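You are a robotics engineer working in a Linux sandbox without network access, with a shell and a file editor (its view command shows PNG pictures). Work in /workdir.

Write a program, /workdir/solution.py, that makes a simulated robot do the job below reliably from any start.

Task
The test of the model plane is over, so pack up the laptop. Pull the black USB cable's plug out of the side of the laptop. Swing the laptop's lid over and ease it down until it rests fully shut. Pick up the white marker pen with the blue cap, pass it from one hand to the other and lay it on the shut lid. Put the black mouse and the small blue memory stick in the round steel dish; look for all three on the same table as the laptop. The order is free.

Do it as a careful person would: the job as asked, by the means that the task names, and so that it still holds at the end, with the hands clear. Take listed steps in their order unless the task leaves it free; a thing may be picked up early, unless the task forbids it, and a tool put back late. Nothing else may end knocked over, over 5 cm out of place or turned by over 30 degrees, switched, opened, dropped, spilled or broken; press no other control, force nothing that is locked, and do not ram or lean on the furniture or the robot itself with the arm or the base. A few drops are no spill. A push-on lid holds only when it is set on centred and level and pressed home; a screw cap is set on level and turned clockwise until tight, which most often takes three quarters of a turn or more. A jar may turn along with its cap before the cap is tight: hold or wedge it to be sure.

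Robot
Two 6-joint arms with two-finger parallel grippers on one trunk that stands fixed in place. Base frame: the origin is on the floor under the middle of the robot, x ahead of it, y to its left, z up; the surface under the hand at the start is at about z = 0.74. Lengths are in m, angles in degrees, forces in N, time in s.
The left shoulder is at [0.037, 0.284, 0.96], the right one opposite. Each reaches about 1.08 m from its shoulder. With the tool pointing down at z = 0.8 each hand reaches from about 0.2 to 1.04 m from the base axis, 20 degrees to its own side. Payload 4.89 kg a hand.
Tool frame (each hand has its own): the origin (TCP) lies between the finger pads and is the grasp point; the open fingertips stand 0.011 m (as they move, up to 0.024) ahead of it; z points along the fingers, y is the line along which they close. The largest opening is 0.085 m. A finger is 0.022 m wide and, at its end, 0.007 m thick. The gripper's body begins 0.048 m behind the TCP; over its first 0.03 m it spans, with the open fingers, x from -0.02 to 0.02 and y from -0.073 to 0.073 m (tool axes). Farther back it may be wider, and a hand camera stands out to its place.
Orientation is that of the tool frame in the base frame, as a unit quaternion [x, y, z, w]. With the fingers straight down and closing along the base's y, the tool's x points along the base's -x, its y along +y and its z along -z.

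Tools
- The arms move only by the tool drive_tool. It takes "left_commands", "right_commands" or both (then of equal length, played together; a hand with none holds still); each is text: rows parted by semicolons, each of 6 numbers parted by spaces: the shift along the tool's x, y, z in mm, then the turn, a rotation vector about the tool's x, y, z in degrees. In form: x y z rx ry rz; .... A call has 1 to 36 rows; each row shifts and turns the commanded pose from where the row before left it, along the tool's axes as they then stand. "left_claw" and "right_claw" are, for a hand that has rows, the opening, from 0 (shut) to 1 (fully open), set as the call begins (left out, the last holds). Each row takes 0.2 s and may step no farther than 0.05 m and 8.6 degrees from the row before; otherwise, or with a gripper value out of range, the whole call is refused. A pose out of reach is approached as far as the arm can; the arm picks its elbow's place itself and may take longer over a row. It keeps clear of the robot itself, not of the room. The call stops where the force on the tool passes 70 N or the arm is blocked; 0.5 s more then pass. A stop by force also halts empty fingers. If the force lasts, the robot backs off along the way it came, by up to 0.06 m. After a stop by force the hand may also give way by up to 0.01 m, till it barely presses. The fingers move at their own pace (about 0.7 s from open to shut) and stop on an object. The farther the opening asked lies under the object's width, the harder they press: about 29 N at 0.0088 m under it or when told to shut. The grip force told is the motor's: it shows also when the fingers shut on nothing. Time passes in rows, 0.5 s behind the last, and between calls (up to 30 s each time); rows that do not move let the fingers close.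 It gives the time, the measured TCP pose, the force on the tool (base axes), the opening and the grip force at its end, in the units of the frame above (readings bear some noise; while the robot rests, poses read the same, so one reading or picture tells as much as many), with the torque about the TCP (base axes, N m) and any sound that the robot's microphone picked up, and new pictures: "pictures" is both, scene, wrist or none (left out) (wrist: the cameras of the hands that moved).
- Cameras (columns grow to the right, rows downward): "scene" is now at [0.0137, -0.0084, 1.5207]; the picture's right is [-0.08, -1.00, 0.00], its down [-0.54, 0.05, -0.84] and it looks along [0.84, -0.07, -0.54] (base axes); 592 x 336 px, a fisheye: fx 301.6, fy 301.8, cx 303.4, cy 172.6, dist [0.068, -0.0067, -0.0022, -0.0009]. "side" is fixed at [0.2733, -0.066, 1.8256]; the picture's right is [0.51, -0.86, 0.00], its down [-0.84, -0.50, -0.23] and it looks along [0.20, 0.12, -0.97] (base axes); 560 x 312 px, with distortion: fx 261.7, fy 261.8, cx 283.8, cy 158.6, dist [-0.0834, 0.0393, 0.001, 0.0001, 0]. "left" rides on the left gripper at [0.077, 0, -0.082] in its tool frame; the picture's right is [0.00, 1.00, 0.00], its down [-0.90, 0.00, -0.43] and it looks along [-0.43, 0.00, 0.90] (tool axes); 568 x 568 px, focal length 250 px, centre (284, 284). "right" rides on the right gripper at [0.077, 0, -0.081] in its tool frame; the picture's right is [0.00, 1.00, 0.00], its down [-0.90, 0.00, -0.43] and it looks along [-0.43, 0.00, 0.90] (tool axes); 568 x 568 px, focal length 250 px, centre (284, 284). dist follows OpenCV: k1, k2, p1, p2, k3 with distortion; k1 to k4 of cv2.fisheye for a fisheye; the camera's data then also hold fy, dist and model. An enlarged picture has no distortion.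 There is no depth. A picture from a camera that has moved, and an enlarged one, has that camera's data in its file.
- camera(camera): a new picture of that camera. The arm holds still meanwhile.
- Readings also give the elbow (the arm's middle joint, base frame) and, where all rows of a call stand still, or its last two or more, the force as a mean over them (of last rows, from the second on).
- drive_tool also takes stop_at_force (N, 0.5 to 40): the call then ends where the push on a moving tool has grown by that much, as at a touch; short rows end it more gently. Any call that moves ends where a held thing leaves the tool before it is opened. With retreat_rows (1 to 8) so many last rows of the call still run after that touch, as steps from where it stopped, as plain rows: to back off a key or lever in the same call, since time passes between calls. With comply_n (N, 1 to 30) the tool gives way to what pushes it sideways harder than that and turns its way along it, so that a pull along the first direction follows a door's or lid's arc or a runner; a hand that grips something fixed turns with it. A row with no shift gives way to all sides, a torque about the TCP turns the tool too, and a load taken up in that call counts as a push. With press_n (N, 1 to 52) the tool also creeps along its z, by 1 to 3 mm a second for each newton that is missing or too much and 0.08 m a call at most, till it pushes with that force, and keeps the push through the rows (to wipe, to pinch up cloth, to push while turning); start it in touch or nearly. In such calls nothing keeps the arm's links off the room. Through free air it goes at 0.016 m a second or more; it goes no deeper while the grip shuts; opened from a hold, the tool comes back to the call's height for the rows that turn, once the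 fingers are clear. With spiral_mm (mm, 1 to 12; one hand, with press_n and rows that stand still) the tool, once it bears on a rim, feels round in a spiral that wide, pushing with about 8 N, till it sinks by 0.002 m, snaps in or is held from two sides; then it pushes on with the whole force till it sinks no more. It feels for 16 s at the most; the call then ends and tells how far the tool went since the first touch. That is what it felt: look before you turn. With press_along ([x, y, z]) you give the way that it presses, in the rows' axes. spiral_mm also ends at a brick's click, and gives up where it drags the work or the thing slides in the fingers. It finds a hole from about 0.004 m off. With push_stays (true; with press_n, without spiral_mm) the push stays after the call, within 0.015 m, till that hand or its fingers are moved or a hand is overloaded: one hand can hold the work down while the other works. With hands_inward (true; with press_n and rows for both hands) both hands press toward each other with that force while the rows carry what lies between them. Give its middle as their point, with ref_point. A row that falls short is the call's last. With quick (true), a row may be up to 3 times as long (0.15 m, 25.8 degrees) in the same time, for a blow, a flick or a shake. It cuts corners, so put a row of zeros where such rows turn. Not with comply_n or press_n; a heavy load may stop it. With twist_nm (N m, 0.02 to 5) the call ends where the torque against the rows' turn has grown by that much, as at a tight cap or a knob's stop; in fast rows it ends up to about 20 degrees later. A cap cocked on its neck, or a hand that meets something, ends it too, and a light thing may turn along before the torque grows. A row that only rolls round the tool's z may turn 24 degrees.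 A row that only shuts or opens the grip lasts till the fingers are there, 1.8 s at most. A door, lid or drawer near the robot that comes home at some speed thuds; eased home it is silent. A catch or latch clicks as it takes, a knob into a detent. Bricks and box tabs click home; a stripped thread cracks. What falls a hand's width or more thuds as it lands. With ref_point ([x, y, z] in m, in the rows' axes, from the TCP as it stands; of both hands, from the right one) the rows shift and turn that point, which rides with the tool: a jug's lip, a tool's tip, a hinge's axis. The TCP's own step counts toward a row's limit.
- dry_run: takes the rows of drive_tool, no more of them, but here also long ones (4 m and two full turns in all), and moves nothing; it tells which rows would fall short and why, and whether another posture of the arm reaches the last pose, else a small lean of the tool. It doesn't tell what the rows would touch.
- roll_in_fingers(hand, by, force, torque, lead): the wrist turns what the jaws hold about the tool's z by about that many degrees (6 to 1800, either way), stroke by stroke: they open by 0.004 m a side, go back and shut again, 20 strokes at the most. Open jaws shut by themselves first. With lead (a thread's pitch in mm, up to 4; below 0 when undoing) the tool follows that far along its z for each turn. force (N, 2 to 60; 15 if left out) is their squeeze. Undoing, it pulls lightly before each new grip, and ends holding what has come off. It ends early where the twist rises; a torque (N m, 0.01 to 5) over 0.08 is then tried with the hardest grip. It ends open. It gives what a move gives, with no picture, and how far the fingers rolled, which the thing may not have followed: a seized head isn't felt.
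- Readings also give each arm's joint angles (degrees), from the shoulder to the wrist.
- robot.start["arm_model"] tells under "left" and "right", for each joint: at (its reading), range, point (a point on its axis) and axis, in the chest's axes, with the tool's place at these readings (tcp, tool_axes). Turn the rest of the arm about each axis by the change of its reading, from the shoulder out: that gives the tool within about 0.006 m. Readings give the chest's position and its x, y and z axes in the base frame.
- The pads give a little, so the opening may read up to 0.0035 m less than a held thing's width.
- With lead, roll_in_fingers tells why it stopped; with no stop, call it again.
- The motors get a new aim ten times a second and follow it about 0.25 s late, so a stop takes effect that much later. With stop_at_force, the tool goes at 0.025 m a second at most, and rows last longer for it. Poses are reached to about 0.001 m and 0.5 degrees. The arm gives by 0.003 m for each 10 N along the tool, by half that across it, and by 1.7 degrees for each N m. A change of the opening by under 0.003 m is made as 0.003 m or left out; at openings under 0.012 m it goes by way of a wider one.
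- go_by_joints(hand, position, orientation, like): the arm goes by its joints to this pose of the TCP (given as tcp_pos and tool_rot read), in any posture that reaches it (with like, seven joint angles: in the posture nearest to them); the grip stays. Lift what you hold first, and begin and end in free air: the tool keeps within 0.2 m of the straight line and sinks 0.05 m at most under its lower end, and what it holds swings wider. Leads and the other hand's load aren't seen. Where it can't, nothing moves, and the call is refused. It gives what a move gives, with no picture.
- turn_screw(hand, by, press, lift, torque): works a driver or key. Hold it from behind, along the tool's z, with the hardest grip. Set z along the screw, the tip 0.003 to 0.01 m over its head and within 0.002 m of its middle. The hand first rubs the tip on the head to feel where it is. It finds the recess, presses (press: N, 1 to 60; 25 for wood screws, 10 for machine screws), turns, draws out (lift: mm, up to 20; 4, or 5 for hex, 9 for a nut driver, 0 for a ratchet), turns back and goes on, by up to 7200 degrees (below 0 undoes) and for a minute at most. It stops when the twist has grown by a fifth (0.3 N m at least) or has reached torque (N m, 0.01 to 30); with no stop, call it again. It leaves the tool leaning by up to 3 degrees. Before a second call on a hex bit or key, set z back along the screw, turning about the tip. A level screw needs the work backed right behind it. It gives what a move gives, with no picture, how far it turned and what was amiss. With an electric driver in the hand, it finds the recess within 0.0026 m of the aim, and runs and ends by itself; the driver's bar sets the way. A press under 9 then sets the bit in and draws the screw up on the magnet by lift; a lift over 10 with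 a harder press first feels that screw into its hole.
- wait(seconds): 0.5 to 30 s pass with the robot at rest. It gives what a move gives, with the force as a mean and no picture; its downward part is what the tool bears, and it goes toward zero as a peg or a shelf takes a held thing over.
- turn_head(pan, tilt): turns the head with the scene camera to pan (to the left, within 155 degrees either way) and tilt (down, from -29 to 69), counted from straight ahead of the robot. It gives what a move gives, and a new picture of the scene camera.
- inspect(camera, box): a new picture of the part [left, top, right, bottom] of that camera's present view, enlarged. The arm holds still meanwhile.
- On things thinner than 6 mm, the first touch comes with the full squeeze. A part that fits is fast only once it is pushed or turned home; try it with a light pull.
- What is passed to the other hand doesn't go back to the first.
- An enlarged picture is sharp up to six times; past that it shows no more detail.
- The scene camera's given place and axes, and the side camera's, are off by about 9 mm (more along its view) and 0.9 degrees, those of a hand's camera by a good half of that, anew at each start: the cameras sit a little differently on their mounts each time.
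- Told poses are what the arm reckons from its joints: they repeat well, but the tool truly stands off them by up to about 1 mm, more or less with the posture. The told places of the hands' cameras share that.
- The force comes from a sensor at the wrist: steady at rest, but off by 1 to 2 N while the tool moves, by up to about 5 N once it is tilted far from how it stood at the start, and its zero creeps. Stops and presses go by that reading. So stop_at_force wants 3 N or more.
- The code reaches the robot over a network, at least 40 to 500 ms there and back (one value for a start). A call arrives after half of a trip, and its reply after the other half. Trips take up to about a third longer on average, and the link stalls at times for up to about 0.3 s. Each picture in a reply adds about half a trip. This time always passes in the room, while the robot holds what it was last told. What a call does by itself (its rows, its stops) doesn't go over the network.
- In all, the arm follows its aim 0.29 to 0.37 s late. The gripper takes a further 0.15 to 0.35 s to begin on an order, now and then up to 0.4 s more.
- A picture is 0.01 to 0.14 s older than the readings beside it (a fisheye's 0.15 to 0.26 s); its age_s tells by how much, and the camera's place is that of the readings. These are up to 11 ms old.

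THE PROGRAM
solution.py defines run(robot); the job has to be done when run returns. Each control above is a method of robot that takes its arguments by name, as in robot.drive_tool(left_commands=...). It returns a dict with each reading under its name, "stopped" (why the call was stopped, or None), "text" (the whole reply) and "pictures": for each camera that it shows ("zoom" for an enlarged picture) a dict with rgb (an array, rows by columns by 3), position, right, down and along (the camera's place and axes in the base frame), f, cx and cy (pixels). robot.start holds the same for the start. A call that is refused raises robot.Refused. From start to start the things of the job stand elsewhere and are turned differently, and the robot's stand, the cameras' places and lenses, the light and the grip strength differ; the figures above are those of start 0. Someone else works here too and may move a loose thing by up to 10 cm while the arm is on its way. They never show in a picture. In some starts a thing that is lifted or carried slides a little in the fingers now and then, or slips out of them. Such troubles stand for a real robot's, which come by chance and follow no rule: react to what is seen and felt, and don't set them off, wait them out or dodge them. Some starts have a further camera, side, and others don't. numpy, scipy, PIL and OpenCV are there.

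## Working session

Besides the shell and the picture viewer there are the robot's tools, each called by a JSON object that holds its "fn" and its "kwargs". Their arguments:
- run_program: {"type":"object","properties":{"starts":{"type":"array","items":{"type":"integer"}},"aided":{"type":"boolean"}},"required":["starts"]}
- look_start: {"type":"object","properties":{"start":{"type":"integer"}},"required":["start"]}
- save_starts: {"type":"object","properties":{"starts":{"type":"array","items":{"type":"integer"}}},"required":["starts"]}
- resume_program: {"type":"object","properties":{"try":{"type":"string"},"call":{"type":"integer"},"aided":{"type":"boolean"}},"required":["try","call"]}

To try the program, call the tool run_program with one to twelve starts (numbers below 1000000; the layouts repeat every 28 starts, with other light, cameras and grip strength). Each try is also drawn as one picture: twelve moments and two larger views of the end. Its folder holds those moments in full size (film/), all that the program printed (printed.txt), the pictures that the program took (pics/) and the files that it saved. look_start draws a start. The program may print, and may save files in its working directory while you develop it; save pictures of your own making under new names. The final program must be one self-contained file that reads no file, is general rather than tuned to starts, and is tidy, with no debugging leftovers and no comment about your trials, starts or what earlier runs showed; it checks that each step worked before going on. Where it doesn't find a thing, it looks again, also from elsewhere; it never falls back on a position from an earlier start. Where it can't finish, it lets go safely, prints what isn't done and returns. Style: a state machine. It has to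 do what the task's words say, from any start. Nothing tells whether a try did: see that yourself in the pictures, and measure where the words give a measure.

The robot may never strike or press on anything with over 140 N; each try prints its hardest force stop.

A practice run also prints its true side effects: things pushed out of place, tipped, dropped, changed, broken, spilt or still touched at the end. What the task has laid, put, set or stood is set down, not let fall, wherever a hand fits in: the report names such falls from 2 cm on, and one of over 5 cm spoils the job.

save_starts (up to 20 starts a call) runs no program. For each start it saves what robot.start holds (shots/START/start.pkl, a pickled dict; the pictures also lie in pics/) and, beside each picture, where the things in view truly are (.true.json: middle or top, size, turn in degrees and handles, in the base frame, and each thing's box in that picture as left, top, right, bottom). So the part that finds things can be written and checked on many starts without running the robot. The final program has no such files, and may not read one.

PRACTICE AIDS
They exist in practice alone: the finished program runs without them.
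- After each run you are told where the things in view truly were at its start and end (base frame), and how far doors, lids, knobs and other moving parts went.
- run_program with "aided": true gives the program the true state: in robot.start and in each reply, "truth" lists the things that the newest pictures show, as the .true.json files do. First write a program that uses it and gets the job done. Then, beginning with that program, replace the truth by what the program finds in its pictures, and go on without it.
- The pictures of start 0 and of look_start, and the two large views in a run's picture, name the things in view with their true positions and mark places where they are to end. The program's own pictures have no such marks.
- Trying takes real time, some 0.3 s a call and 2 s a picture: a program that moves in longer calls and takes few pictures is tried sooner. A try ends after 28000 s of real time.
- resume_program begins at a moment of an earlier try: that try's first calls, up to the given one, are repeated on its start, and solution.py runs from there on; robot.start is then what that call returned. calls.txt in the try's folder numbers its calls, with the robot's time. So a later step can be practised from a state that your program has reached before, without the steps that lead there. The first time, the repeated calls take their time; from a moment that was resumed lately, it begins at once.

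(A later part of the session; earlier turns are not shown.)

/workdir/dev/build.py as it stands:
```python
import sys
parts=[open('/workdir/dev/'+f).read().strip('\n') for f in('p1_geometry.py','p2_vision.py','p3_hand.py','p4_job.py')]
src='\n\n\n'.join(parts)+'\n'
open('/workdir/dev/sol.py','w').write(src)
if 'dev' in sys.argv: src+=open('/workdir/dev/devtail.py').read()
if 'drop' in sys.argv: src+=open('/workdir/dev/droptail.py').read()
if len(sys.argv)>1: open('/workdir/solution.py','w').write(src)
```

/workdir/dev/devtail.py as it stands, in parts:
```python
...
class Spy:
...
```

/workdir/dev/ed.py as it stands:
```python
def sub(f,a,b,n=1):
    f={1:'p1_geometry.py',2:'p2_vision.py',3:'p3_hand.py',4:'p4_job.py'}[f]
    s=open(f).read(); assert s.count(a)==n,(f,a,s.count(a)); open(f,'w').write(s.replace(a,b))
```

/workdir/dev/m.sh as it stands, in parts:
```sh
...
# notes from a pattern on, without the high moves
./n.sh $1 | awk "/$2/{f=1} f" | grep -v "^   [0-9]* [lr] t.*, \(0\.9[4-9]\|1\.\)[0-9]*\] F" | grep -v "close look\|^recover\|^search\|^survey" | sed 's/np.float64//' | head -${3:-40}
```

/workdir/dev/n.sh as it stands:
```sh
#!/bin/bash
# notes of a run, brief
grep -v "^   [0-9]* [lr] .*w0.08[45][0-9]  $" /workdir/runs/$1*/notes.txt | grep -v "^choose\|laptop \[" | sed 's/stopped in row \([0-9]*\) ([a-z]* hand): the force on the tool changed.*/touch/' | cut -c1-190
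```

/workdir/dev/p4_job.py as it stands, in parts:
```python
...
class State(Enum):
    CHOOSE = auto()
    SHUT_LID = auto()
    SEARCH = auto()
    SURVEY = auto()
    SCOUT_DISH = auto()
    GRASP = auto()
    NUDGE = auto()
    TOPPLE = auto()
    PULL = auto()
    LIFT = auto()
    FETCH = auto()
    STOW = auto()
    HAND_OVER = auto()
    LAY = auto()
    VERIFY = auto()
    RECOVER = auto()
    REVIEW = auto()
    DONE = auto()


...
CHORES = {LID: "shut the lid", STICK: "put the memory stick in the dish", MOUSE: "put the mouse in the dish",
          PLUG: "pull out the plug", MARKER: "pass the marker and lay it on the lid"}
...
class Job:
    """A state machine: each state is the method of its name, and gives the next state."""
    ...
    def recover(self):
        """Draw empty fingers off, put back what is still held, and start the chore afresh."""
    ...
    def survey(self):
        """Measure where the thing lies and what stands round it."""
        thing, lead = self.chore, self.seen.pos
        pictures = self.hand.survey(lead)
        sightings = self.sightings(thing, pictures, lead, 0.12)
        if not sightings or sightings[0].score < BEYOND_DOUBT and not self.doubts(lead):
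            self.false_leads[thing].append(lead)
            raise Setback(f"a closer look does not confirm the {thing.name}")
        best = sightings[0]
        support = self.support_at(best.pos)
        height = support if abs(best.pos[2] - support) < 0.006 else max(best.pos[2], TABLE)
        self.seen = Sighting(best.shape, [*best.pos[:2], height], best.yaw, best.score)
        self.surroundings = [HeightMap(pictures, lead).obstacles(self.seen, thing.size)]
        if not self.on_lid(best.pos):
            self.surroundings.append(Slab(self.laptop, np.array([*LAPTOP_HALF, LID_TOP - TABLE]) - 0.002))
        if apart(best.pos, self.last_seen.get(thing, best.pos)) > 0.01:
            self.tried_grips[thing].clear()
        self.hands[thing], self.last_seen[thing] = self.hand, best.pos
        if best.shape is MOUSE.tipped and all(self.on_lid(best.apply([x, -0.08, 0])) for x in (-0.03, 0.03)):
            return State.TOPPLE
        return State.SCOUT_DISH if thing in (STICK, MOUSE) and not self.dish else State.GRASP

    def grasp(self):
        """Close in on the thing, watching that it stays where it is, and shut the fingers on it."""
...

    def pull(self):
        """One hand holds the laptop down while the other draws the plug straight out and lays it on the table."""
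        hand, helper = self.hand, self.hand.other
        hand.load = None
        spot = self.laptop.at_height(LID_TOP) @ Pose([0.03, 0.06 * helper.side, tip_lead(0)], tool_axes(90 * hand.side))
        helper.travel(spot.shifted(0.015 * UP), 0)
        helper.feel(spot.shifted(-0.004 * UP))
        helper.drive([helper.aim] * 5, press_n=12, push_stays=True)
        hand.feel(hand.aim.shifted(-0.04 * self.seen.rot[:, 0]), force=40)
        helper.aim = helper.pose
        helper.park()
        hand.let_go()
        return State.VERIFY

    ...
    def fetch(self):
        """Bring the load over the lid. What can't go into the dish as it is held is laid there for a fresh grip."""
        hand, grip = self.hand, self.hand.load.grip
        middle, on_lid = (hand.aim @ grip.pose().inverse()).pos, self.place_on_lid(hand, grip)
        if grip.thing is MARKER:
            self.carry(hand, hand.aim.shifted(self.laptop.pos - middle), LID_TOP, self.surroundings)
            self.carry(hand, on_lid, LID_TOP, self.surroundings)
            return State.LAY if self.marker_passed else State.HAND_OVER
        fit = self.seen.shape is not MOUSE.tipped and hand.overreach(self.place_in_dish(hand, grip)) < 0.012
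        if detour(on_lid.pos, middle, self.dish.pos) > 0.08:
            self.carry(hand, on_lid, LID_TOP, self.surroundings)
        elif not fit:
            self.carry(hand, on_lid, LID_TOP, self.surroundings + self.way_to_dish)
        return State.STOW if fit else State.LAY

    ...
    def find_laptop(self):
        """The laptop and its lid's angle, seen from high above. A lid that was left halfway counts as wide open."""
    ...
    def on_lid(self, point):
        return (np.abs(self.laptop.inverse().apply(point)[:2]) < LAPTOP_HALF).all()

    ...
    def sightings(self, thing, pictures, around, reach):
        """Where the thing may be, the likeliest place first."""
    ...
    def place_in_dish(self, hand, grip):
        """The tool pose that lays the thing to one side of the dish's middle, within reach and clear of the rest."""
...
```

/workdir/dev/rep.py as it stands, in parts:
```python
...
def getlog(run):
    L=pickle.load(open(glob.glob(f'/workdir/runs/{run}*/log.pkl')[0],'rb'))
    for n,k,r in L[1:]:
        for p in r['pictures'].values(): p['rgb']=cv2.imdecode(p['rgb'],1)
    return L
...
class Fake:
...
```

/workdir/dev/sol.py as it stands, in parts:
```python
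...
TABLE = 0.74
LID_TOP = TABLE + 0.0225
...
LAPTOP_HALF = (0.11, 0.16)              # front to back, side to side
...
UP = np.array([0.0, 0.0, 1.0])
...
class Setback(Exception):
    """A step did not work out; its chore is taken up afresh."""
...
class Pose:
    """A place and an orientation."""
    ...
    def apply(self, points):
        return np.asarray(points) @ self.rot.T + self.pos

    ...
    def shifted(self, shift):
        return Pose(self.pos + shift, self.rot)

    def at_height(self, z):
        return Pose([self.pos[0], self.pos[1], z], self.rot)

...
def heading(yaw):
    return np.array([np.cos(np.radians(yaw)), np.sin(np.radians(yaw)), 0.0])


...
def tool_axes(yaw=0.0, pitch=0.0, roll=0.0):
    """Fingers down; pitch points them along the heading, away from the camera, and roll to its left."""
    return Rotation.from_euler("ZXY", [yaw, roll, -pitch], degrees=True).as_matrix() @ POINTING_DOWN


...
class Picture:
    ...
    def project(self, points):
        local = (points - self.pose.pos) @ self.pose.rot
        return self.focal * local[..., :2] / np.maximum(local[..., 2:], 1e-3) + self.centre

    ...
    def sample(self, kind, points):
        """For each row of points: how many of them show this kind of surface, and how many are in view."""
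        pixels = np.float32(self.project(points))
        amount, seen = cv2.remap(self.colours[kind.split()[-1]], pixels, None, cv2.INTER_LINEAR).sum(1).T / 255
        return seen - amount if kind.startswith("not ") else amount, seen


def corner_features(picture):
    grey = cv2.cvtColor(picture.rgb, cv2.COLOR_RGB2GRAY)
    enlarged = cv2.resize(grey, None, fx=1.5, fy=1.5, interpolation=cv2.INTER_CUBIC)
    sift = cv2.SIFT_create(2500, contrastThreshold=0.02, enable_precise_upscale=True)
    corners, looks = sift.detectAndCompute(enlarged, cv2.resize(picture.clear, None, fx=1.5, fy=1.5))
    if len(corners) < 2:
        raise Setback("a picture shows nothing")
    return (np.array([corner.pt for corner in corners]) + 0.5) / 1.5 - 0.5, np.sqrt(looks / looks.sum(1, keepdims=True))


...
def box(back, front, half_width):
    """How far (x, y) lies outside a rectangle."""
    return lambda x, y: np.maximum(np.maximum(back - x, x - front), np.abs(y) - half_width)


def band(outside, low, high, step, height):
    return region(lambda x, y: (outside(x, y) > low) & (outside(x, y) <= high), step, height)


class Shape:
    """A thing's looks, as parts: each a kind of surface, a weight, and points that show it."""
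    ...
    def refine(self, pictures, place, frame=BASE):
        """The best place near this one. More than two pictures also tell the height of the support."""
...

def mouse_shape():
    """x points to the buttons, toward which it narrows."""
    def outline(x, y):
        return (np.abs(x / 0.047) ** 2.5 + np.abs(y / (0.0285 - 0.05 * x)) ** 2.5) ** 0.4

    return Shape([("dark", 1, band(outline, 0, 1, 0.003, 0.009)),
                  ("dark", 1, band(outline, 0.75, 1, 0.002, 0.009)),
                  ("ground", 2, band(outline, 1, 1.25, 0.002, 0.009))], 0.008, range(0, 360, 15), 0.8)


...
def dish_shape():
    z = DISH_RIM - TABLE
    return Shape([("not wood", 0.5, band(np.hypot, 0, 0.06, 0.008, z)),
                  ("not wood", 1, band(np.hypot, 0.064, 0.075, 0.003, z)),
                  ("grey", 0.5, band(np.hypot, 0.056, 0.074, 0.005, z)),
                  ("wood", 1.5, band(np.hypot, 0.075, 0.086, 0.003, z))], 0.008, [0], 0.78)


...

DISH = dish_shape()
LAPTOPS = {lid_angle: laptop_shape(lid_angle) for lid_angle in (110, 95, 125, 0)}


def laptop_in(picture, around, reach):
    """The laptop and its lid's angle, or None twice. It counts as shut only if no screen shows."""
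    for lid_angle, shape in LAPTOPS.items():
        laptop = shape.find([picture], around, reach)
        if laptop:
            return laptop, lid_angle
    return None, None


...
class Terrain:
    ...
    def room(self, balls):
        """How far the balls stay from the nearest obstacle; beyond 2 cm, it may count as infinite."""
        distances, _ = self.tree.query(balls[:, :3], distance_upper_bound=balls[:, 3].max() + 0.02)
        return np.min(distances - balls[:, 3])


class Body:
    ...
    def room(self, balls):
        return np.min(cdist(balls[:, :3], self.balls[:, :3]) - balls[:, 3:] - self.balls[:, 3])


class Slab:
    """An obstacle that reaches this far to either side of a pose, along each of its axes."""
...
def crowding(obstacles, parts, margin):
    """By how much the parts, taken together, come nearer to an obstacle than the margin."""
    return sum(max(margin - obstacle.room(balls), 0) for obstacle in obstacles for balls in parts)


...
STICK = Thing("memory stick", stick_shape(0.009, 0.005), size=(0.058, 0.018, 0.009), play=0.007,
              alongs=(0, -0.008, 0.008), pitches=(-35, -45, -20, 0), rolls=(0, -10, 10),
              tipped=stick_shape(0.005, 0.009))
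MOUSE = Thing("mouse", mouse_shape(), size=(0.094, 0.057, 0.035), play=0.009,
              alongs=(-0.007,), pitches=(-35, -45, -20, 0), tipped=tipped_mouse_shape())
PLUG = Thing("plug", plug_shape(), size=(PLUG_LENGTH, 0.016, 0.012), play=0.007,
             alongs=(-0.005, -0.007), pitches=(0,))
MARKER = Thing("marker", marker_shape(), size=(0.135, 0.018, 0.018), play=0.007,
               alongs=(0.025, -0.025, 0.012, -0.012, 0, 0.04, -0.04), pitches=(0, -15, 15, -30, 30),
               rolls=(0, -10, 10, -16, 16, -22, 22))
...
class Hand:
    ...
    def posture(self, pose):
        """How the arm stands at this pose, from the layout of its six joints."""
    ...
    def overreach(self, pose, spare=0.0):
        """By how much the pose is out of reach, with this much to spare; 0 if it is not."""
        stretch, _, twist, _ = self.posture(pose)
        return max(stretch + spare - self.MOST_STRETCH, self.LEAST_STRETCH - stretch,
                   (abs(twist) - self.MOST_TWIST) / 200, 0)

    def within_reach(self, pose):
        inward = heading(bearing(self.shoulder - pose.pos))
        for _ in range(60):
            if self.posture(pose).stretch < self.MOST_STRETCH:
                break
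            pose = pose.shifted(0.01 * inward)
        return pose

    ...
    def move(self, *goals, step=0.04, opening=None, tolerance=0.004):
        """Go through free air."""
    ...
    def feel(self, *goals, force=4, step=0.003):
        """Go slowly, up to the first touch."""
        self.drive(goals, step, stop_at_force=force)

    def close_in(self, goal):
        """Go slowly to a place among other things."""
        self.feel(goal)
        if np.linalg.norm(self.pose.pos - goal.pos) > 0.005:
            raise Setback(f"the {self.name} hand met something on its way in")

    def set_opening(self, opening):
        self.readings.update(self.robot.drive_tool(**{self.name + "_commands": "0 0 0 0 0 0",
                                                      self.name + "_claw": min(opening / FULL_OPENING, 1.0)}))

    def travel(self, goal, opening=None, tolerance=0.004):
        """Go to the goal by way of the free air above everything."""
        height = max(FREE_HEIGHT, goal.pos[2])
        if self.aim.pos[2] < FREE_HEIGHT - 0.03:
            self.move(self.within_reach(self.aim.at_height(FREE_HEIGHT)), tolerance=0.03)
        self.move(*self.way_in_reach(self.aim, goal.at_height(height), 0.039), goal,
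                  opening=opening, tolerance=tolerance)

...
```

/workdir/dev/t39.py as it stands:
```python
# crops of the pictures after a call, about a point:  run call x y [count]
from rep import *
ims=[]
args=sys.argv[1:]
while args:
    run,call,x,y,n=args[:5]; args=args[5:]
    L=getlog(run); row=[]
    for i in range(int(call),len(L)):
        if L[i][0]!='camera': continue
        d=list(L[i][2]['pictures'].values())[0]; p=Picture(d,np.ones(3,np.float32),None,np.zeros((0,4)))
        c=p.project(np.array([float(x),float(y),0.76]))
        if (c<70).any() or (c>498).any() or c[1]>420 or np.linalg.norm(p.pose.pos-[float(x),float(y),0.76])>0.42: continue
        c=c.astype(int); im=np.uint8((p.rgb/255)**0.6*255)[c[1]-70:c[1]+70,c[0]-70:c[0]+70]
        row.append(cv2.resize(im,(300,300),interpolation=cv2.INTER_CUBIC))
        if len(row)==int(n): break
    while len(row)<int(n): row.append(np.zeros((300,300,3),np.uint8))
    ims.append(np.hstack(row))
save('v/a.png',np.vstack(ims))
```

```bash
cd /workdir/dev && mkdir -p bak026 && cp p[1-4]*.py bak026/ && cat > e5.py <<'EOF'
from ed import sub
sub(2, '''def corner_features(picture):
''', '''    def gloss(self, points):
        """How many times brighter than the rest the brightest of these points are."""
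        grey = cv2.GaussianBlur(self.rgb.mean(2), (0, 0), 1)
        dull, bright = np.percentile(ndimage.map_coordinates(grey, self.project(points).T[::-1], order=1), (30, 98))
        return (bright + 5) / (dull + 5)


def corner_features(picture):
''')
sub(2, '''else amount, seen


    def gloss''', '''else amount, seen

    def gloss''')
sub(2, '''def mouse_shape():
    """x points to the buttons, toward which it narrows."""
''', '''def mouse_shape(z):
    """x points to the buttons, toward which it narrows; it is widest at the height z."""
''')
sub(2, '''    return Shape([("dark", 1, band(outline, 0, 1, 0.003, 0.009)),
                  ("dark", 1, band(outline, 0.75, 1, 0.002, 0.009)),
                  ("ground", 2, band(outline, 1, 1.25, 0.002, 0.009))], 0.008, range(0, 360, 15), 0.8)
''', '''    return Shape([("dark", 1, band(outline, 0, 1, 0.003, z)),
                  ("dark", 1, band(outline, 0.75, 1, 0.002, z)),
                  ("ground", 2, band(outline, 1, 1.25, 0.002, z))], 0.008, range(0, 360, 15), 0.8)
''')
sub(2, '''DISH = dish_shape()
''', '''DISH = dish_shape()
OVERTURNED_MOUSE = mouse_shape(0.026)
''')
sub(2, '''def laptop_in(picture, around, reach):
''', '''def shows_underside(pictures, mouse):
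    """The mouse's back is glossy, its underside matt."""
    middle = mouse.apply(band(box(-0.028, 0.028, 0.016), -1, 0, 0.0015, 0.02))
    return np.median([picture.gloss(middle) for picture in pictures]) < 1.8


def laptop_in(picture, around, reach):
''')
sub(3, 'mouse_shape(), size', 'mouse_shape(0.009), size')
sub(4, '''    TOPPLE = auto()
''', '''    TOPPLE = auto()
    TURN_OVER = auto()
''')
sub(4, '''        best = sightings[0]
''', '''        best = sightings[0]
        if best.shape is MOUSE.shape and MOUSE in self.handled and shows_underside(pictures, best):
            best = OVERTURNED_MOUSE.refine(pictures, np.append(best.pos - 0.017 * UP, best.yaw))
''')
sub(4, '''            return State.TOPPLE
''', '''            return State.TOPPLE
        if best.shape is OVERTURNED_MOUSE and all(self.on_lid(best.apply([x, 0, 0])) for x in (-0.04, 0.04)):
            return State.TURN_OVER
''')
sub(4, '''    def pull(self):
''', '''    def turn_over(self):
        """The mouse lies on its back on the lid: swing it end over end, and set it down to sink onto its underside."""
        hand, opening, lid = self.hand, MOUSE.grips[0].opening, self.laptop.at_height(LID_TOP)
        obstacles = self.surroundings + [Slab(self.laptop, [*LAPTOP_HALF, LID_TOP - TABLE])]

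        def cost(pose):
            return hand.overreach(pose, spare=0.01) + crowding(obstacles, hand.parts(pose, opening), 0.02)

        start = min((self.seen @ Pose(0.028 * UP, tool_axes(yaw, 45)) for yaw in (0, 180)), key=cost)
        end = min((lid @ Pose(0.04 * UP - 0.03 * heading(yaw), tool_axes(yaw, -78)) for yaw in range(-90, 91, 10)),
                  key=cost)
        if hand.overreach(end) + crowding(obstacles, hand.parts(end, opening), 0) > 0:
            raise Setback("there is no room to turn the mouse over")
        hand.travel(start.shifted(0.04 * UP), opening)
        hand.close_in(start)
        hand.set_opening(0)
        hand.move(start.shifted(0.04 * UP), end.shifted(0.03 * UP), step=0.02)
        hand.feel(end.shifted(-0.012 * UP))
        hand.set_opening(opening)
        hand.move(hand.within_reach(hand.aim.shifted(0.06 * UP - 0.03 * end.rot[:, 2])), step=0.005, tolerance=0.02)
        return State.CHOOSE

    def pull(self):
''')
sub(4, '''        fit = self.seen.shape is not MOUSE.tipped and hand.overreach(self.place_in_dish(hand, grip)) < 0.012
''', '''        upright = self.seen.shape not in (MOUSE.tipped, OVERTURNED_MOUSE)
        fit = upright and hand.overreach(self.place_in_dish(hand, grip)) < 0.012
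''')
EOF
python3 e5.py && cat > resumetail.py <<'EOF'


# ---- dev only: resume with the mouse as the only chore
_spy_init=Spy.__init__
def _resume_spy(s,robot):
    _spy_init(s,robot)
    s.start=dict(robot.start); s.start['pictures']={h:robot.camera(camera=h)['pictures'][h] for h in('left','right')}
    s.log=[('start',{},s.start)]
Spy.__init__=_resume_spy
_init=Job.__init__
def _resume_init(job,robot):
    _init(job,robot)
    job.recover()
    job.laptop,_=job.find_laptop(); job.todo=[MOUSE]; job.handled={MOUSE}; job.hands={MOUSE:job.right}
    for c in (PLUG,MARKER,STICK): CHORES.pop(c,None)
    job.hand=job.right; job.last_seen[DISH]=np.array(DISH_AT); job.last_seen[MOUSE]=np.array(MOUSE_AT)
Job.__init__=_resume_init
DISH_AT=[1.025,-0.052,0.74]; MOUSE_AT=[0.825,-0.04,0.74]
EOF
sed -i "s|^if len(sys.argv)>1|if 'resume' in sys.argv: src+=open('/workdir/dev/resumetail.py').read()\nif len(sys.argv)>1|" build.py && python3 build.py dev resume && cat > t41.py <<'EOF'
from rep import *
L=getlog('026_start213'); f=Fake(L); job=Job(f)
for lx,ly in((0.4,0.1),(0.5,0.1),(0.6,0.1),(0.52,0.15),(0.6,0.15)):
  for hand in(job.right,job.left):
    lap=Pose([lx,ly,TABLE]); lid=lap.at_height(LID_TOP); ob=[Slab(lap,[*LAPTOP_HALF,LID_TOP-TABLE]),Slab(lap,[2,2,0.001])]
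    out=[]
    for yaw in range(-90,91,15):
        e=lid@Pose(0.04*UP-0.03*heading(yaw),tool_axes(yaw,-78)); p=hand.parts(e,0.075)
        out.append('%d:%.0f/%.0f/%.0f'%(yaw,1000*hand.overreach(e),1000*min(o.room(b) for o in ob for b in p),hand.posture(e).twist))
    print(lx,ly,hand.name,' '.join(out))
EOF
python3 t41.py; grep -n "^23[0-9]\|^ *23[0-9]" /workdir/runs/026_start213/calls.txt | cut -c1-120 | head
```

```text
0.4 0.1 right -90:0/-53/-157 -75:0/-22/-127 -60:0/23/-62 -45:0/23/-30 -30:0/23/-18 -15:0/23/-12 0:0/23/-8 15:0/23/-5 30:0/23/-2 45:0/23/0 60:0/23/2 75:0/23/5 90:0/23/8
0.4 0.1 left -90:0/23/-12 -75:0/23/-8 -60:0/23/-5 -45:0/23/-3 -30:0/23/-0 -15:0/23/2 0:0/23/4 15:0/23/6 30:0/23/10 45:0/23/14 60:0/23/20 75:0/23/34 90:0/23/73
0.5 0.1 right -90:0/-49/-152 -75:0/0/-112 -60:0/23/-50 -45:0/23/-25 -30:0/23/-16 -15:0/23/-10 0:0/23/-7 15:15/23/-4 30:35/23/-1 45:44/23/1 60:42/23/4 75:27/23/6 90:0/23/10
0.5 0.1 left -90:0/23/-14 -75:0/23/-10 -60:0/23/-6 -45:0/23/-4 -30:0/23/-1 -15:0/23/1 0:0/23/3 15:0/23/6 30:0/23/9 45:0/23/13 60:0/23/20 75:0/23/35 90:0/23/77
0.6 0.1 right -90:0/-45/-147 -75:0/21/-99 -60:0/23/-43 -45:0/23/-23 -30:0/23/-14 -15:26/23/-9 0:65/23/-6 15:93/23/-3 30:109/23/-1 45:114/23/2 60:106/23/5 75:87/23/8 90:55/23/12
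0.6 0.1 left -90:0/23/-17 -75:0/23/-11 -60:0/23/-7 -45:0/23/-4 -30:0/23/-2 -15:0/23/1 0:0/23/3 15:0/23/6 30:0/23/9 45:0/23/13 60:0/23/20 75:0/23/35 90:0/23/79
0.52 0.15 right -90:0/-53/-156 -75:0/-21/-126 -60:0/23/-61 -45:0/23/-29 -30:0/23/-17 -15:0/23/-11 0:31/23/-7 15:64/23/-4 30:86/23/-2 45:96/23/1 60:94/23/3 75:80/23/6 90:54/23/10
0.52 0.15 left -90:0/23/-17 -75:0/23/-11 -60:0/23/-7 -45:0/23/-5 -30:0/23/-2 -15:0/23/0 0:0/23/2 15:0/23/5 30:0/23/8 45:0/23/11 60:0/23/17 75:0/23/27 90:0/23/53
0.6 0.15 right -90:0/-50/-153 -75:0/-7/-117 -60:0/23/-53 -45:0/23/-26 -30:1/23/-16 -15:53/23/-10 0:94/23/-7 15:124/23/-4 30:143/23/-1 45:150/23/1 60:144/23/4 75:127/23/7 90:97/23/11
0.6 0.15 left -90:0/23/-19 -75:0/23/-13 -60:0/23/-8 -45:0/23/-5 -30:0/23/-3 -15:0/23/-0 0:0/23/2 15:0/23/5 30:0/23/8 45:0/23/11 60:0/23/17 75:0/23/28 90:0/23/57
230:230 488.3 s drive_tool
231:231 494.9 s drive_tool
232:232 499.0 s drive_tool
233:233 500.2 s drive_tool
234:234 501.7 s drive_tool
235:235 503.5 s drive_tool
236:236 504.7 s drive_tool
237:237 506.3 s drive_tool
238:238 508.5 s drive_tool
239:239 510.0 s drive_tool
```

```bash
cd /workdir/dev && python3 - <<'EOF'
from ed import sub
sub(4, '''        end = min((lid @ Pose(0.04 * UP - 0.03 * heading(yaw), tool_axes(yaw, -78)) for yaw in range(-90, 91, 10)),
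                  key=cost)
''','''        yaws = hand.side * np.array([30, 15, 45, 0, -20, -40])
        end = min((lid @ Pose(0.04 * UP - 0.03 * heading(yaw), tool_axes(yaw, -78)) for yaw in yaws), key=cost)
''')
EOF
python3 build.py dev resume
```

```text
(no output)
```

{"fn": "resume_program", "kwargs": {"try": "026_start213", "call": 240}}

```text
start 213: the program ran to its end; ended at 963 s after 163 calls; force stops 0; side effects: none; picture: runs/027_start213/film.png
truly, at the start (base frame, m): large data plug middle [0.663, -0.067, 0.748], turned 0.0 degrees; laptop lid middle [0.737, 0.103, 0.859], turned to 108.0 degrees (shut 0.0, open 130.0); marker pen middle [0.57, 0.3, 0.749], turned -180.0 degrees; laptop middle [0.595, 0.103, 0.747], turned 90.0 degrees; wireless mouse middle [0.536, -0.191, 0.758], turned 69.0 degrees; dish top [1.025, -0.052, 0.754], turned -179.0 degrees; usb stick middle [0.5, -0.29, 0.744], turned 90.0 degrees; steel parts dish middle [1.025, -0.052, 0.761], turned -179.0 degrees; soldering station plug middle [0.522, 0.4, 0.818], turned 90.0 degrees; soldering station middle [0.685, 0.4, 0.786], turned 90.0 degrees; ctrl key middle [0.585, 0.235, 0.756], slid to -0.0 (shut 0.0, open 0.001); shift key middle [0.606, 0.225, 0.756], slid to -0.0 (shut 0.0, open 0.001); fn key middle [0.585, 0.215, 0.756], slid to -0.0 (shut 0.0, open 0.001); caps key middle [0.625, 0.23, 0.756], slid to -0.0 (shut 0.0, open 0.001); left mouse button middle [0.535, -0.165, 0.764], slid to -0.0 (shut 0.0, open 0.001); right mouse button middle [0.554, -0.172, 0.764], slid to -0.0 (shut 0.0, open 0.001)
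truly, at the end (base frame, m): large data plug middle [0.663, -0.067, 0.748], turned 0.0 degrees; laptop lid middle [0.595, 0.103, 0.76], turned to -0.0 degrees (shut 0.0, open 130.0); marker pen middle [0.57, 0.3, 0.749], turned -180.0 degrees; laptop middle [0.595, 0.103, 0.747], turned 90.0 degrees; wireless mouse middle [1.029, -0.069, 0.772], turned 37.0 degrees; dish top [1.025, -0.052, 0.754], turned -179.0 degrees; usb stick middle [1.0, -0.025, 0.763], turned 37.0 degrees; steel parts dish middle [1.025, -0.052, 0.761], turned -179.0 degrees; long cross-head screwdriver middle [0.499, -0.433, 0.748], turned 98.0 degrees; short flat screwdriver middle [0.512, -0.441, 0.747], turned 98.0 degrees; short cross-head screwdriver middle [0.522, -0.435, 0.747], turned 98.0 degrees; hot glue gun cord middle [0.594, 0.634, 0.748]; narrow flat screwdriver middle [0.532, -0.426, 0.748], turned 98.0 degrees; wide flat screwdriver middle [0.544, -0.424, 0.748], turned 98.0 degrees; screwdriver case middle [0.519, -0.424, 0.747], turned 98.0 degrees; left aileron middle [0.607, -0.415, 0.768], turned to -0.0 degrees (shut 0.0, open 30.0)
truly, parts that move: laptop lid turns from 0 (shut) to 130 (open) degrees: 108 at the start, -0 to 108 on the way, -0 at the end; ctrl key slides from 0 (shut) to 1 (open) mm: -0 at the start, -0 to -0 on the way, -0 at the end; shift key slides from 0 (shut) to 1 (open) mm: -0 at the start, -0 to -0 on the way, -0 at the end; fn key slides from 0 (shut) to 1 (open) mm: -0 at the start, -0 to -0 on the way, -0 at the end; caps key slides from 0 (shut) to 1 (open) mm: -0 at the start, -0 to -0 on the way, -0 at the end; left mouse button slides from 0 (shut) to 1 (open) mm: -0 at the start, -0 to 0.8 on the way, -0 at the end; right mouse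 button slides from 0 (shut) to 1 (open) mm: -0 at the start, -0 to 0.8 on the way, -0 at the end; tab key slides from 0 (shut) to 1 (open) mm: -0 at the start, -0 to -0 on the way, -0 at the end
The laptop is packed up.
```

```bash
cd /workdir/dev && ./n.sh 027_start213 | grep -v "^   [0-9]* [lr] t.*, \(0\.9[4-9]\|1\.\)[0-9]*\] F" | sed 's/np.float64//' | head -70
```

```text
search call 3
  seen mouse [ 0.8302 -0.0458  0.7625] 68 s0.97 
survey call 12
  seen mouse [ 0.8252 -0.0417  0.74  ] 68 s0.96 
grasp call 32
nudge call 32
   33 r t613 p[0.8199, -0.0544, 0.8395] F[-0.5, -0.6, 0.8] w0.0223  
   34 r t618 p[0.8205, -0.0541, 0.7992] F[-0.3, -0.3, 1.4] w0.0229 G touch
   35 r t621 p[0.8345, -0.0592, 0.799] F[-1.7, 0.2, 5.7] w0.0229  
   36 r t622 p[0.8341, -0.0595, 0.8256] F[-0.6, -0.7, 0.1] w0.0223  
search call 36
  seen mouse [ 0.8422 -0.0452  0.7625] 71 s0.96 
survey call 45
  seen mouse [ 0.8445 -0.0451  0.74  ] 70 s0.97 
grasp call 63
   64 r t700 p[0.8407, -0.0553, 0.8451] F[-1.4, -0.7, 2.0] w0.0752  
  close look mouse d[-1.1  0.1] yaw-1.2 s0.97/0.97
   66 r t704 p[0.8406, -0.0564, 0.8055] F[-1.3, -1.0, 1.4] w0.0752 G 
  close look mouse d[-1.   0.4] yaw-0.2 s0.93/0.97
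   68 r t709 p[0.8405, -0.0563, 0.7633] F[-1.3, -1.4, 1.7] w0.0752 G 
   69 r t711 p[0.8404, -0.0564, 0.7634] F[-1.1, -1.2, 1.5] w0.0563  
  grip ((0.007), -35, 0, 0.075, 0.0)
lift call 69
   70 r t713 p[0.85, -0.0566, 0.7754] F[-1.3, -1.4, 0.6] w0.0563  
fetch call 70
   71 r t717 p[0.5954, 0.031, 0.8019] F[-0.2, -0.8, 0.2] w0.0563  
lay call 71
   72 r t718 p[0.5953, 0.0309, 0.811] F[-0.5, -1.0, 0.1] w0.0563  
   73 r t722 p[0.5952, 0.0302, 0.7855] F[-0.7, -1.4, 2.0] w0.0563 G touch
   74 r t723 p[0.5952, 0.0302, 0.7855] F[-0.4, -1.0, 1.9] w0.0655  
   75 r t725 p[0.5953, 0.031, 0.836] F[-0.7, -0.8, 1.0] w0.0661  
search call 75
  seen mouse [0.5889 0.0507 0.7625] 91 s0.89 
survey call 85
  seen mouse [0.5949 0.0417 0.7625] 90 s0.93 
turn_over call 104
   105 r t810 p[0.5947, 0.0419, 0.8306] F[-1.0, -1.2, 1.2] w0.0752  
   106 r t813 p[0.5944, 0.0413, 0.7907] F[-0.7, -1.2, 1.6] w0.0752 G 
   107 r t816 p[0.5945, 0.0412, 0.791] F[-0.7, -1.0, 1.7] w0.0560  
   108 r t822 p[0.5703, 0.1179, 0.8326] F[0.5, -0.2, -0.9] w0.0560  
   109 r t826 p[0.5699, 0.1178, 0.7998] F[0.0, -0.3, -1.4] w0.0563 G touch
   110 r t827 p[0.57, 0.1177, 0.8001] F[0.0, -0.3, -0.5] w0.0749  
   111 r t831 p[0.5953, 0.1034, 0.8659] F[-0.2, 0.0, -1.1] w0.0752  
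search call 111
  seen mouse [0.5617 0.1182 0.7625] 114 s0.93 
survey call 121
  seen mouse [0.5697 0.1103 0.7625] 115 s0.93 
grasp call 140
   141 r t909 p[0.5739, 0.1007, 0.8672] F[0.1, 0.2, 1.5] w0.0749  
  close look mouse d[-0.8  0.1] yaw0.0 s0.93/0.93
   143 r t913 p[0.5743, 0.0997, 0.8273] F[-0.7, -0.3, 1.7] w0.0749 G 
  close look mouse d[-2.  -0.2] yaw-1.7 s0.92/0.93
   145 r t918 p[0.5746, 0.0999, 0.786] F[-0.1, -0.4, 1.2] w0.0749 G 
   146 r t920 p[0.5747, 0.0998, 0.7864] F[-0.2, -0.4, 0.9] w0.0572  
  grip ((0.007), -35, 0, 0.075, 0.0)
lift call 146
   147 r t922 p[0.5747, 0.1, 0.7978] F[-0.4, 0.0, 0.0] w0.0572  
fetch call 147
   148 r t924 p[0.5962, 0.0312, 0.801] F[-0.6, -0.6, 0.9] w0.0572  
stow call 148
   149 r t929 p[1.0216, -0.0767, 0.82] F[-1.1, -1.6, -0.4] w0.0572  
   151 r t934 p[1.0205, -0.0757, 0.7783] F[-1.1, -1.9, 1.9] w0.0572 G touch
   152 r t935 p[1.0205, -0.0756, 0.7783] F[-1.5, -1.3, 1.3] w0.0661  
   153 r t938 p[1.0205, -0.0758, 0.8281] F[-1.7, -1.9, 0.6] w0.0661  
verify call 153
review call 156
```

```bash
cd /workdir/dev && ./n.sh 025_start217 | grep -v "^   [0-9]* [lr] t" | awk '/mouse/{f=1} f' | sed -n 10,40p;  ./n.sh 025_start215 | grep -v "^   [0-9]* [lr] t" | tail -22
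```

```text
  SETBACK TEST drop of mouse at 0.65 roll 0
recover call 227
   229 ['heard: click']
search call 232
  seen mouse [ 0.4735 -0.0383  0.7625] 68 s0.88 
survey call 240
  seen mouse [ 0.4748 -0.0391  0.7524] 71 s0.90 
grasp call 258
  close look mouse d[ 0.6 -0.3] yaw-2.5 s0.91/0.90
  close look mouse d[ 0.9 -0.2] yaw-2.7 s0.92/0.90
  grip (np.float64(0.007), -35, 0, 0.075, 0.0)
lift call 264
stow call 266
  SETBACK TEST drop of mouse at 0.29 roll 0
recover call 270
search call 275
  seen mouse [ 0.3341 -0.303   0.7625] -93 s0.81 
survey call 308
  SETBACK a closer look shows no mouse
  seen mouse [ 0.3341 -0.303   0.7625] -93 s0.81 
recover call 327
search call 328
  seen mouse [0.6178 0.1017 0.74  ] -84 s0.80 
survey call 361
  seen mouse [0.6058 0.1129 0.7625] 90 s0.82 
grasp call 380
  close look mouse d[-4.2 -0.3] yaw-4.4 s0.79/0.82
  close look mouse d[-9.8  0.7] yaw-2.7 s0.79/0.82
  SETBACK the mouse no longer lies where it was
recover call 384
search call 388
  seen mouse [ 0.4847 -0.1524  0.74  ] 77 s0.94 
grasp call 563
  close look mouse d[-0.5 -0.1] yaw0.5 s0.95/0.94
  close look mouse d[-0.2 -0.3] yaw0.7 s0.96/0.94
  grip (np.float64(-0.007), -45, 0, 0.075, 0.04)
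lift call 569
stow call 571
  SETBACK TEST drop of mouse at 0.28 roll 0
recover call 575
search call 580
  seen mouse [ 0.6378 -0.0229  0.7625] 27 s0.90 
survey call 592
  seen mouse [ 0.6359 -0.0176  0.7464] 33 s0.81 
grasp call 610
  close look mouse d[ 0.8 -0.2] yaw0.7 s0.79/0.81
  close look mouse d[ 3.1 -0.3] yaw5.4 s0.79/0.81
   616 ['heard: click, click']
  grip (np.float64(0.007), -35, 0, 0.075, 0.0)
lift call 616
stow call 617
verify call 622
review call 625
```

```bash
cd /workdir/dev && sed -i 's/^DISH_AT=.*/DISH_AT=[0.946,-0.009,0.74]; MOUSE_AT=[0.6,0.11,0.74]/' resumetail.py && python3 build.py dev resume
```

```text
(no output)
```

{"fn": "resume_program", "kwargs": {"try": "025_start217", "call": 275}}

```text
start 217: the program ran to its end; ended at 878 s after 134 calls; force stops 0; side effects: none; picture: runs/028_start217/film.png
truly, at the start (base frame, m): large data plug middle [0.572, -0.027, 0.749], turned -7.0 degrees; laptop lid middle [0.665, 0.134, 0.859], turned to 108.1 degrees (shut 0.0, open 130.0); marker pen middle [0.47, 0.35, 0.749], turned -180.0 degrees; laptop middle [0.524, 0.15, 0.747], turned 83.0 degrees; wireless mouse middle [0.436, -0.141, 0.758], turned 69.0 degrees; dish top [0.946, -0.009, 0.754], turned -74.0 degrees; usb stick middle [0.4, -0.24, 0.744], turned 90.0 degrees; steel parts dish middle [0.946, -0.009, 0.761], turned -74.0 degrees; soldering station middle [0.585, 0.45, 0.786], turned 90.0 degrees; soldering station plug middle [0.422, 0.45, 0.818], turned 90.0 degrees; esc key middle [0.607, 0.275, 0.756], slid to -0.0 (shut 0.0, open 0.001); tab key middle [0.588, 0.273, 0.756], slid to -0.0 (shut 0.0, open 0.001); caps key middle [0.568, 0.272, 0.756], slid to -0.0 (shut 0.0, open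 0.001); one key middle [0.605, 0.256, 0.756], slid to -0.0 (shut 0.0, open 0.001); shift key middle [0.549, 0.269, 0.756], slid to -0.0 (shut 0.0, open 0.001); letter q key middle [0.585, 0.249, 0.756], slid to -0.0 (shut 0.0, open 0.001)
truly, at the end (base frame, m): large data plug middle [0.572, -0.027, 0.749], turned -7.0 degrees; laptop lid middle [0.524, 0.15, 0.76], turned to -0.0 degrees (shut 0.0, open 130.0); marker pen middle [0.47, 0.35, 0.749], turned -180.0 degrees; laptop middle [0.524, 0.15, 0.747], turned 83.0 degrees; wireless mouse middle [0.947, -0.022, 0.777], turned 43.0 degrees; dish top [0.946, -0.009, 0.754], turned -74.0 degrees; usb stick middle [0.967, -0.04, 0.758], turned 41.0 degrees; steel parts dish middle [0.946, -0.009, 0.761], turned -74.0 degrees; soldering station plug middle [0.422, 0.45, 0.818], turned 90.0 degrees; soldering station middle [0.585, 0.45, 0.786], turned 90.0 degrees; soldering iron middle [0.615, 0.57, 0.785], turned -180.0 degrees; hot glue gun cord middle [0.494, 0.684, 0.748]; soldering station cord middle [0.469, 0.445, 0.752]; soldering iron stand middle [0.59, 0.57, 0.77], turned 90.0 degrees; rudder middle [0.715, -0.491, 0.834], turned to 0.0 degrees (shut 0.0, open 30.0); left elevator middle [0.633, -0.521, 0.76], turned to -0.0 degrees (shut 0.0, open 30.0)
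truly, parts that move: laptop lid turns from 0 (shut) to 130 (open) degrees: 108.1 at the start, -0 to 108.1 on the way, -0 at the end; esc key slides from 0 (shut) to 1 (open) mm: -0 at the start, -0 to -0 on the way, -0 at the end; tab key slides from 0 (shut) to 1 (open) mm: -0 at the start, -0 to -0 on the way, -0 at the end; caps key slides from 0 (shut) to 1 (open) mm: -0 at the start, -0 to -0 on the way, -0 at the end; one key slides from 0 (shut) to 1 (open) mm: -0 at the start, -0 to -0 on the way, -0 at the end; shift key slides from 0 (shut) to 1 (open) mm: -0 at the start, -0 to -0 on the way, -0 at the end; letter q key slides from 0 (shut) to 1 (open) mm: -0 at the start, -0 to -0 on the way, -0 at the end; rudder turns from 0 (shut) to 30 (open) degrees: 0 at the start, 0 to 0 on the way, 0 at the end
The laptop is packed up.
```

```bash
cd /workdir/dev && ./n.sh 028_start217 | grep -v "^   [0-9]* [lr] t.*, \(0\.9[4-9]\|1\.\)[0-9]*\] F" | sed 's/np.float64//' | head -50
```

```text
search call 3
  seen mouse [0.6097 0.1068 0.74  ] 90 s0.93 TIPPED
survey call 13
  seen mouse [0.6062 0.1105 0.7625] 89 s0.93 TIPPED
grasp call 34
   35 r t647 p[0.6059, 0.0992, 0.8675] F[1.2, 1.4, 0.0] w0.0751  
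  close look mouse d[-1.5  0.2] yaw0.7 s0.95/0.93
   37 r t650 p[0.6056, 0.0983, 0.8266] F[0.8, 1.4, -0.4] w0.0747 G 
  close look mouse d[-1.  1.] yaw0.7 s0.96/0.93
   39 r t654 p[0.6057, 0.0983, 0.7863] F[1.0, 1.1, 0.0] w0.0747 G 
   40 r t656 p[0.6056, 0.098, 0.7873] F[0.1, 1.6, 4.3] w0.0344  
  grip ((0.007), -35, 0, 0.075, 0.0)
lift call 40
   41 r t658 p[0.6057, 0.098, 0.7976] F[0.5, 1.4, -1.0] w0.0344  
fetch call 41
   42 r t660 p[0.5167, 0.085, 0.8008] F[1.0, 1.3, -1.5] w0.0344  
lay call 42
   43 r t660 p[0.5171, 0.0855, 0.811] F[0.5, 1.7, -1.0] w0.0344  
   44 r t663 p[0.5179, 0.0852, 0.7877] F[0.5, 0.8, 0.8] w0.0348 G touch
   45 r t665 p[0.5179, 0.0852, 0.7877] F[0.4, 0.9, 0.0] w0.0655  
   46 ['heard: click, click, click']
   46 r t667 p[0.517, 0.0846, 0.8375] F[1.1, 1.1, -0.5] w0.0655  
search call 46
   47 ['heard: click, click']
  seen mouse [0.4917 0.1029 0.7625] 73 s0.95 
survey call 56
  seen mouse [0.4862 0.1059 0.7625] 73 s0.94 
turn_over call 75
   76 r t738 p[0.4864, 0.1063, 0.8305] F[1.4, 1.5, -0.2] w0.0751  
   77 r t741 p[0.4866, 0.1065, 0.7908] F[1.8, 1.4, 0.1] w0.0751 G 
   78 r t743 p[0.4865, 0.1064, 0.7911] F[1.8, 1.3, 0.3] w0.0559  
   79 r t749 p[0.5007, 0.1694, 0.833] F[4.8, 4.7, -0.4] w0.0559  
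   80 r t753 p[0.5004, 0.169, 0.7978] F[4.5, 5.3, -1.0] w0.0562 G touch
   81 r t754 p[0.5004, 0.169, 0.7979] F[4.6, 5.6, 0.2] w0.0747  
   82 r t758 p[0.5237, 0.152, 0.8639] F[4.4, 5.3, -0.5] w0.0747  
search call 82
  seen mouse [0.506  0.1564 0.74  ] 121 s0.90 
survey call 92
  seen mouse [0.4988 0.1593 0.7625] 121 s0.92 
grasp call 111
   112 r t830 p[0.5042, 0.1494, 0.8672] F[1.0, 2.0, 0.1] w0.0747  
  close look mouse d[-1.3 -0.7] yaw-1.0 s0.93/0.92
   114 r t834 p[0.5046, 0.1486, 0.8276] F[0.7, 1.8, -0.2] w0.0747 G 
  close look mouse d[-2.5 -0.3] yaw-0.7 s0.91/0.92
   116 r t838 p[0.5045, 0.1484, 0.7863] F[0.9, 1.9, 0.0] w0.0747 G 
   117 r t840 p[0.5047, 0.1484, 0.7865] F[0.8, 2.2, 2.8] w0.0573  
  grip ((0.007), -35, 0, 0.075, 0.0)
lift call 117
   118 r t841 p[0.5046, 0.1482, 0.7979] F[1.3, 2.1, -1.4] w0.0573  
fetch call 118
```

```bash
cd /workdir/dev && python3 build.py dev resume && cat >> /workdir/solution.py <<'EOF'
_sv=Job.survey
def survey(job):
    st=_sv(job)
    return State.TOPPLE if job.seen.shape is MOUSE.tipped else st
Job.survey=survey
EOF
```

```text
(no output)
```

{"fn": "resume_program", "kwargs": {"try": "025_start217", "call": 275}}

```text
start 217: the program ran to its end; ended at 1723 s after 439 calls; force stops 0; side effects: mouse tipped; meter was pushed out of place; picture: runs/029_start217/film.png
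truly, at the start (base frame, m): large data plug middle [0.572, -0.027, 0.749], turned -7.0 degrees; laptop lid middle [0.665, 0.134, 0.859], turned to 108.1 degrees (shut 0.0, open 130.0); marker pen middle [0.47, 0.35, 0.749], turned -180.0 degrees; laptop middle [0.524, 0.15, 0.747], turned 83.0 degrees; wireless mouse middle [0.436, -0.141, 0.758], turned 69.0 degrees; dish top [0.946, -0.009, 0.754], turned -74.0 degrees; usb stick middle [0.4, -0.24, 0.744], turned 90.0 degrees; steel parts dish middle [0.946, -0.009, 0.761], turned -74.0 degrees; soldering station middle [0.585, 0.45, 0.786], turned 90.0 degrees; soldering station plug middle [0.422, 0.45, 0.818], turned 90.0 degrees; esc key middle [0.607, 0.275, 0.756], slid to -0.0 (shut 0.0, open 0.001); tab key middle [0.588, 0.273, 0.756], slid to -0.0 (shut 0.0, open 0.001); caps key middle [0.568, 0.272, 0.756], slid to -0.0 (shut 0.0, open 0.001); one key middle [0.605, 0.256, 0.756], slid to -0.0 (shut 0.0, open 0.001); shift key middle [0.549, 0.269, 0.756], slid to -0.0 (shut 0.0, open 0.001); letter q key middle [0.585, 0.249, 0.756], slid to -0.0 (shut 0.0, open 0.001)
truly, at the end (base frame, m): large data plug middle [0.572, -0.027, 0.749], turned -7.0 degrees; laptop lid middle [0.524, 0.15, 0.76], turned to -0.0 degrees (shut 0.0, open 130.0); marker pen middle [0.47, 0.35, 0.749], turned -180.0 degrees; laptop middle [0.524, 0.15, 0.747], turned 83.0 degrees; wireless mouse middle [0.846, 0.097, 0.77], turned 95.0 degrees; dish top [0.946, -0.009, 0.754], turned -74.0 degrees; usb stick middle [0.967, -0.039, 0.758], turned 41.0 degrees; steel parts dish middle [0.946, -0.009, 0.761], turned -74.0 degrees; hot glue gun plug middle [0.422, 0.7, 0.818], turned 90.0 degrees; soldering station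 plug middle [0.422, 0.45, 0.818], turned 90.0 degrees; soldering station middle [0.585, 0.45, 0.786], turned 90.0 degrees; soldering iron middle [0.615, 0.57, 0.785], turned -180.0 degrees; hot glue gun cord middle [0.494, 0.684, 0.748]; soldering station cord middle [0.469, 0.445, 0.752]; soldering iron stand middle [0.59, 0.57, 0.77], turned 90.0 degrees; rudder middle [0.715, -0.491, 0.834], turned to 0.0 degrees (shut 0.0, open 30.0)
truly, parts that move: laptop lid turns from 0 (shut) to 130 (open) degrees: 108.1 at the start, -0 to 108.1 on the way, -0 at the end; esc key slides from 0 (shut) to 1 (open) mm: -0 at the start, -0 to -0 on the way, -0 at the end; tab key slides from 0 (shut) to 1 (open) mm: -0 at the start, -0 to -0 on the way, -0 at the end; caps key slides from 0 (shut) to 1 (open) mm: -0 at the start, -0 to -0 on the way, -0 at the end; one key slides from 0 (shut) to 1 (open) mm: -0 at the start, -0 to -0 on the way, -0 at the end; shift key slides from 0 (shut) to 1 (open) mm: -0 at the start, -0 to -0 on the way, -0 at the end; letter q key slides from 0 (shut) to 1 (open) mm: -0 at the start, -0 to -0 on the way, -0 at the end; rudder turns from 0 (shut) to 30 (open) degrees: 0 at the start, 0 to 0 on the way, 0 at the end
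GRASP: the right hand met something on its way in
Not done: put the mouse in the dish.
```

```bash
cd /workdir/dev && ./n.sh 029_start217 | grep -v "^   [0-9]* [lr] t.*, \(0\.9[4-9]\|1\.\)[0-9]*\] F" | sed 's/np.float64//' | head -30
```

```text
search call 3
  seen mouse [0.6095 0.1065 0.74  ] 90 s0.93 TIPPED
survey call 13
  seen mouse [0.6064 0.1105 0.7625] 89 s0.93 TIPPED
topple call 34
   35 r t653 p[0.5657, 0.1115, 0.8275] F[0.1, -0.4, 0.4] w0.0000  
   36 r t658 p[0.6268, 0.1112, 0.8264] F[-0.1, -0.7, 0.4] w0.0000 G 
search call 36
  seen mouse [0.6735 0.1075 0.74  ] -81 s0.89 TIPPED
survey call 70
  seen mouse [0.656  0.1107 0.7573] 86 s0.87 
grasp call 89
nudge call 89
   90 r t799 p[0.6553, 0.0968, 0.857] F[-0.2, -0.1, 0.6] w0.0233  
   91 r t803 p[0.6555, 0.0972, 0.8131] F[1.5, -0.9, 1.3] w0.0237 G touch
   92 r t806 p[0.6451, 0.0874, 0.8135] F[3.6, -0.4, 5.6] w0.0237  
   93 r t807 p[0.6433, 0.0871, 0.8393] F[0.7, -0.2, 0.2] w0.0233  
search call 93
  seen mouse [0.6742 0.1072 0.74  ] -82 s0.89 TIPPED
survey call 127
  seen mouse [0.6554 0.1114 0.7569] 90 s0.86 
grasp call 146
   147 r t951 p[0.6548, 0.1003, 0.8621] F[0.7, 1.4, 0.1] w0.0751  
  close look mouse d[-0.3  0.2] yaw-1.2 s0.86/0.86
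   149 r t955 p[0.6556, 0.0993, 0.8215] F[0.7, 1.2, -0.1] w0.0751 G 
  close look mouse d[ 0.  -0.2] yaw-1.2 s0.86/0.86
   151 r t959 p[0.6558, 0.099, 0.7891] F[0.6, 1.1, 0.7] w0.0751 G touch
  SETBACK the right hand met something on its way in
recover call 151
search call 155
```

```bash
cd /workdir/dev && ./n.sh 029_start217 | grep -v "^   [0-9]* [lr] t.*, \(0\.9[4-9]\|1\.\)[0-9]*\] F" | sed 's/np.float64//' | sed -n 30,130p; python3 t39.py 029_start217 70 0.656 0.11 4 029_start217 127 0.656 0.11 4
```

```text
search call 155
  seen mouse [0.6737 0.1065 0.74  ] -82 s0.89 TIPPED
survey call 188
  seen mouse [0.6552 0.1113 0.7571] 91 s0.86 
grasp call 207
nudge call 207
   208 r t1110 p[0.6559, 0.0972, 0.8557] F[0.6, -0.4, 0.3] w0.0229  
   209 r t1114 p[0.656, 0.097, 0.8116] F[2.3, -0.4, 1.5] w0.0233 G touch
   210 r t1118 p[0.6434, 0.0757, 0.8125] F[2.0, 0.1, 3.5] w0.0233  
   211 r t1119 p[0.6435, 0.0755, 0.841] F[0.6, -0.7, -0.6] w0.0229  
search call 211
  seen mouse [0.6757 0.0953 0.74  ] -93 s0.89 TIPPED
survey call 246
  seen mouse [0.6457 0.1043 0.74  ] 84 s0.86 TIPPED
topple call 265
   266 r t1261 p[0.606, 0.1092, 0.8048] F[0.4, -0.4, 0.2] w0.0000  
   267 ['heard: click, click, click, click']
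   267 r t1266 p[0.6656, 0.1024, 0.8042] F[-0.6, 0.0, 0.8] w0.0000 G 
search call 267
  seen mouse [0.7009 0.095  0.74  ] 86 s0.90 TIPPED
survey call 289
  seen mouse [0.6914 0.1003 0.74  ] 88 s0.90 TIPPED
topple call 308
   309 r t1374 p[0.6511, 0.1015, 0.8052] F[0.6, -0.1, 0.2] w0.0000  
   310 ['heard: click, click, click, click']
   310 r t1379 p[0.7119, 0.0994, 0.8042] F[-0.7, -0.6, 0.6] w0.0000 G 
search call 310
  seen mouse [0.7494 0.0967 0.74  ] 93 s0.88 
survey call 320
  seen mouse [0.7388 0.1002 0.74  ] 89 s0.91 TIPPED
topple call 339
   340 r t1456 p[0.6984, 0.101, 0.804] F[0.5, -0.1, 0.3] w0.0000  
   341 ['heard: click, click, click, click']
   341 r t1461 p[0.7588, 0.1009, 0.8048] F[-1.1, -0.3, 0.8] w0.0000 G 
search call 341
  seen mouse [0.7922 0.0927 0.74  ] 90 s0.90 TIPPED
survey call 357
  seen mouse [0.7859 0.0995 0.74  ] 90 s0.90 TIPPED
topple call 376
   377 r t1561 p[0.7464, 0.1003, 0.8048] F[0.0, -0.8, 0.4] w0.0000  
   378 ['heard: click, click, click, click']
   378 r t1566 p[0.8054, 0.0996, 0.8038] F[-1.1, -0.7, 1.5] w0.0000 G 
search call 378
  seen mouse [0.8366 0.0945 0.74  ] 90 s0.88 TIPPED
survey call 412
  seen mouse [0.8323 0.1015 0.74  ] 88 s0.89 TIPPED
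topple call 431
   432 r t1709 p[0.7914, 0.1031, 0.8053] F[0.2, -0.5, 0.2] w0.0000  
   433 ['heard: click, click, click, click']
   433 r t1712 p[0.8221, 0.1007, 0.8044] F[-1.2, 0.2, 1.2] w0.0000 G 
review call 433
```

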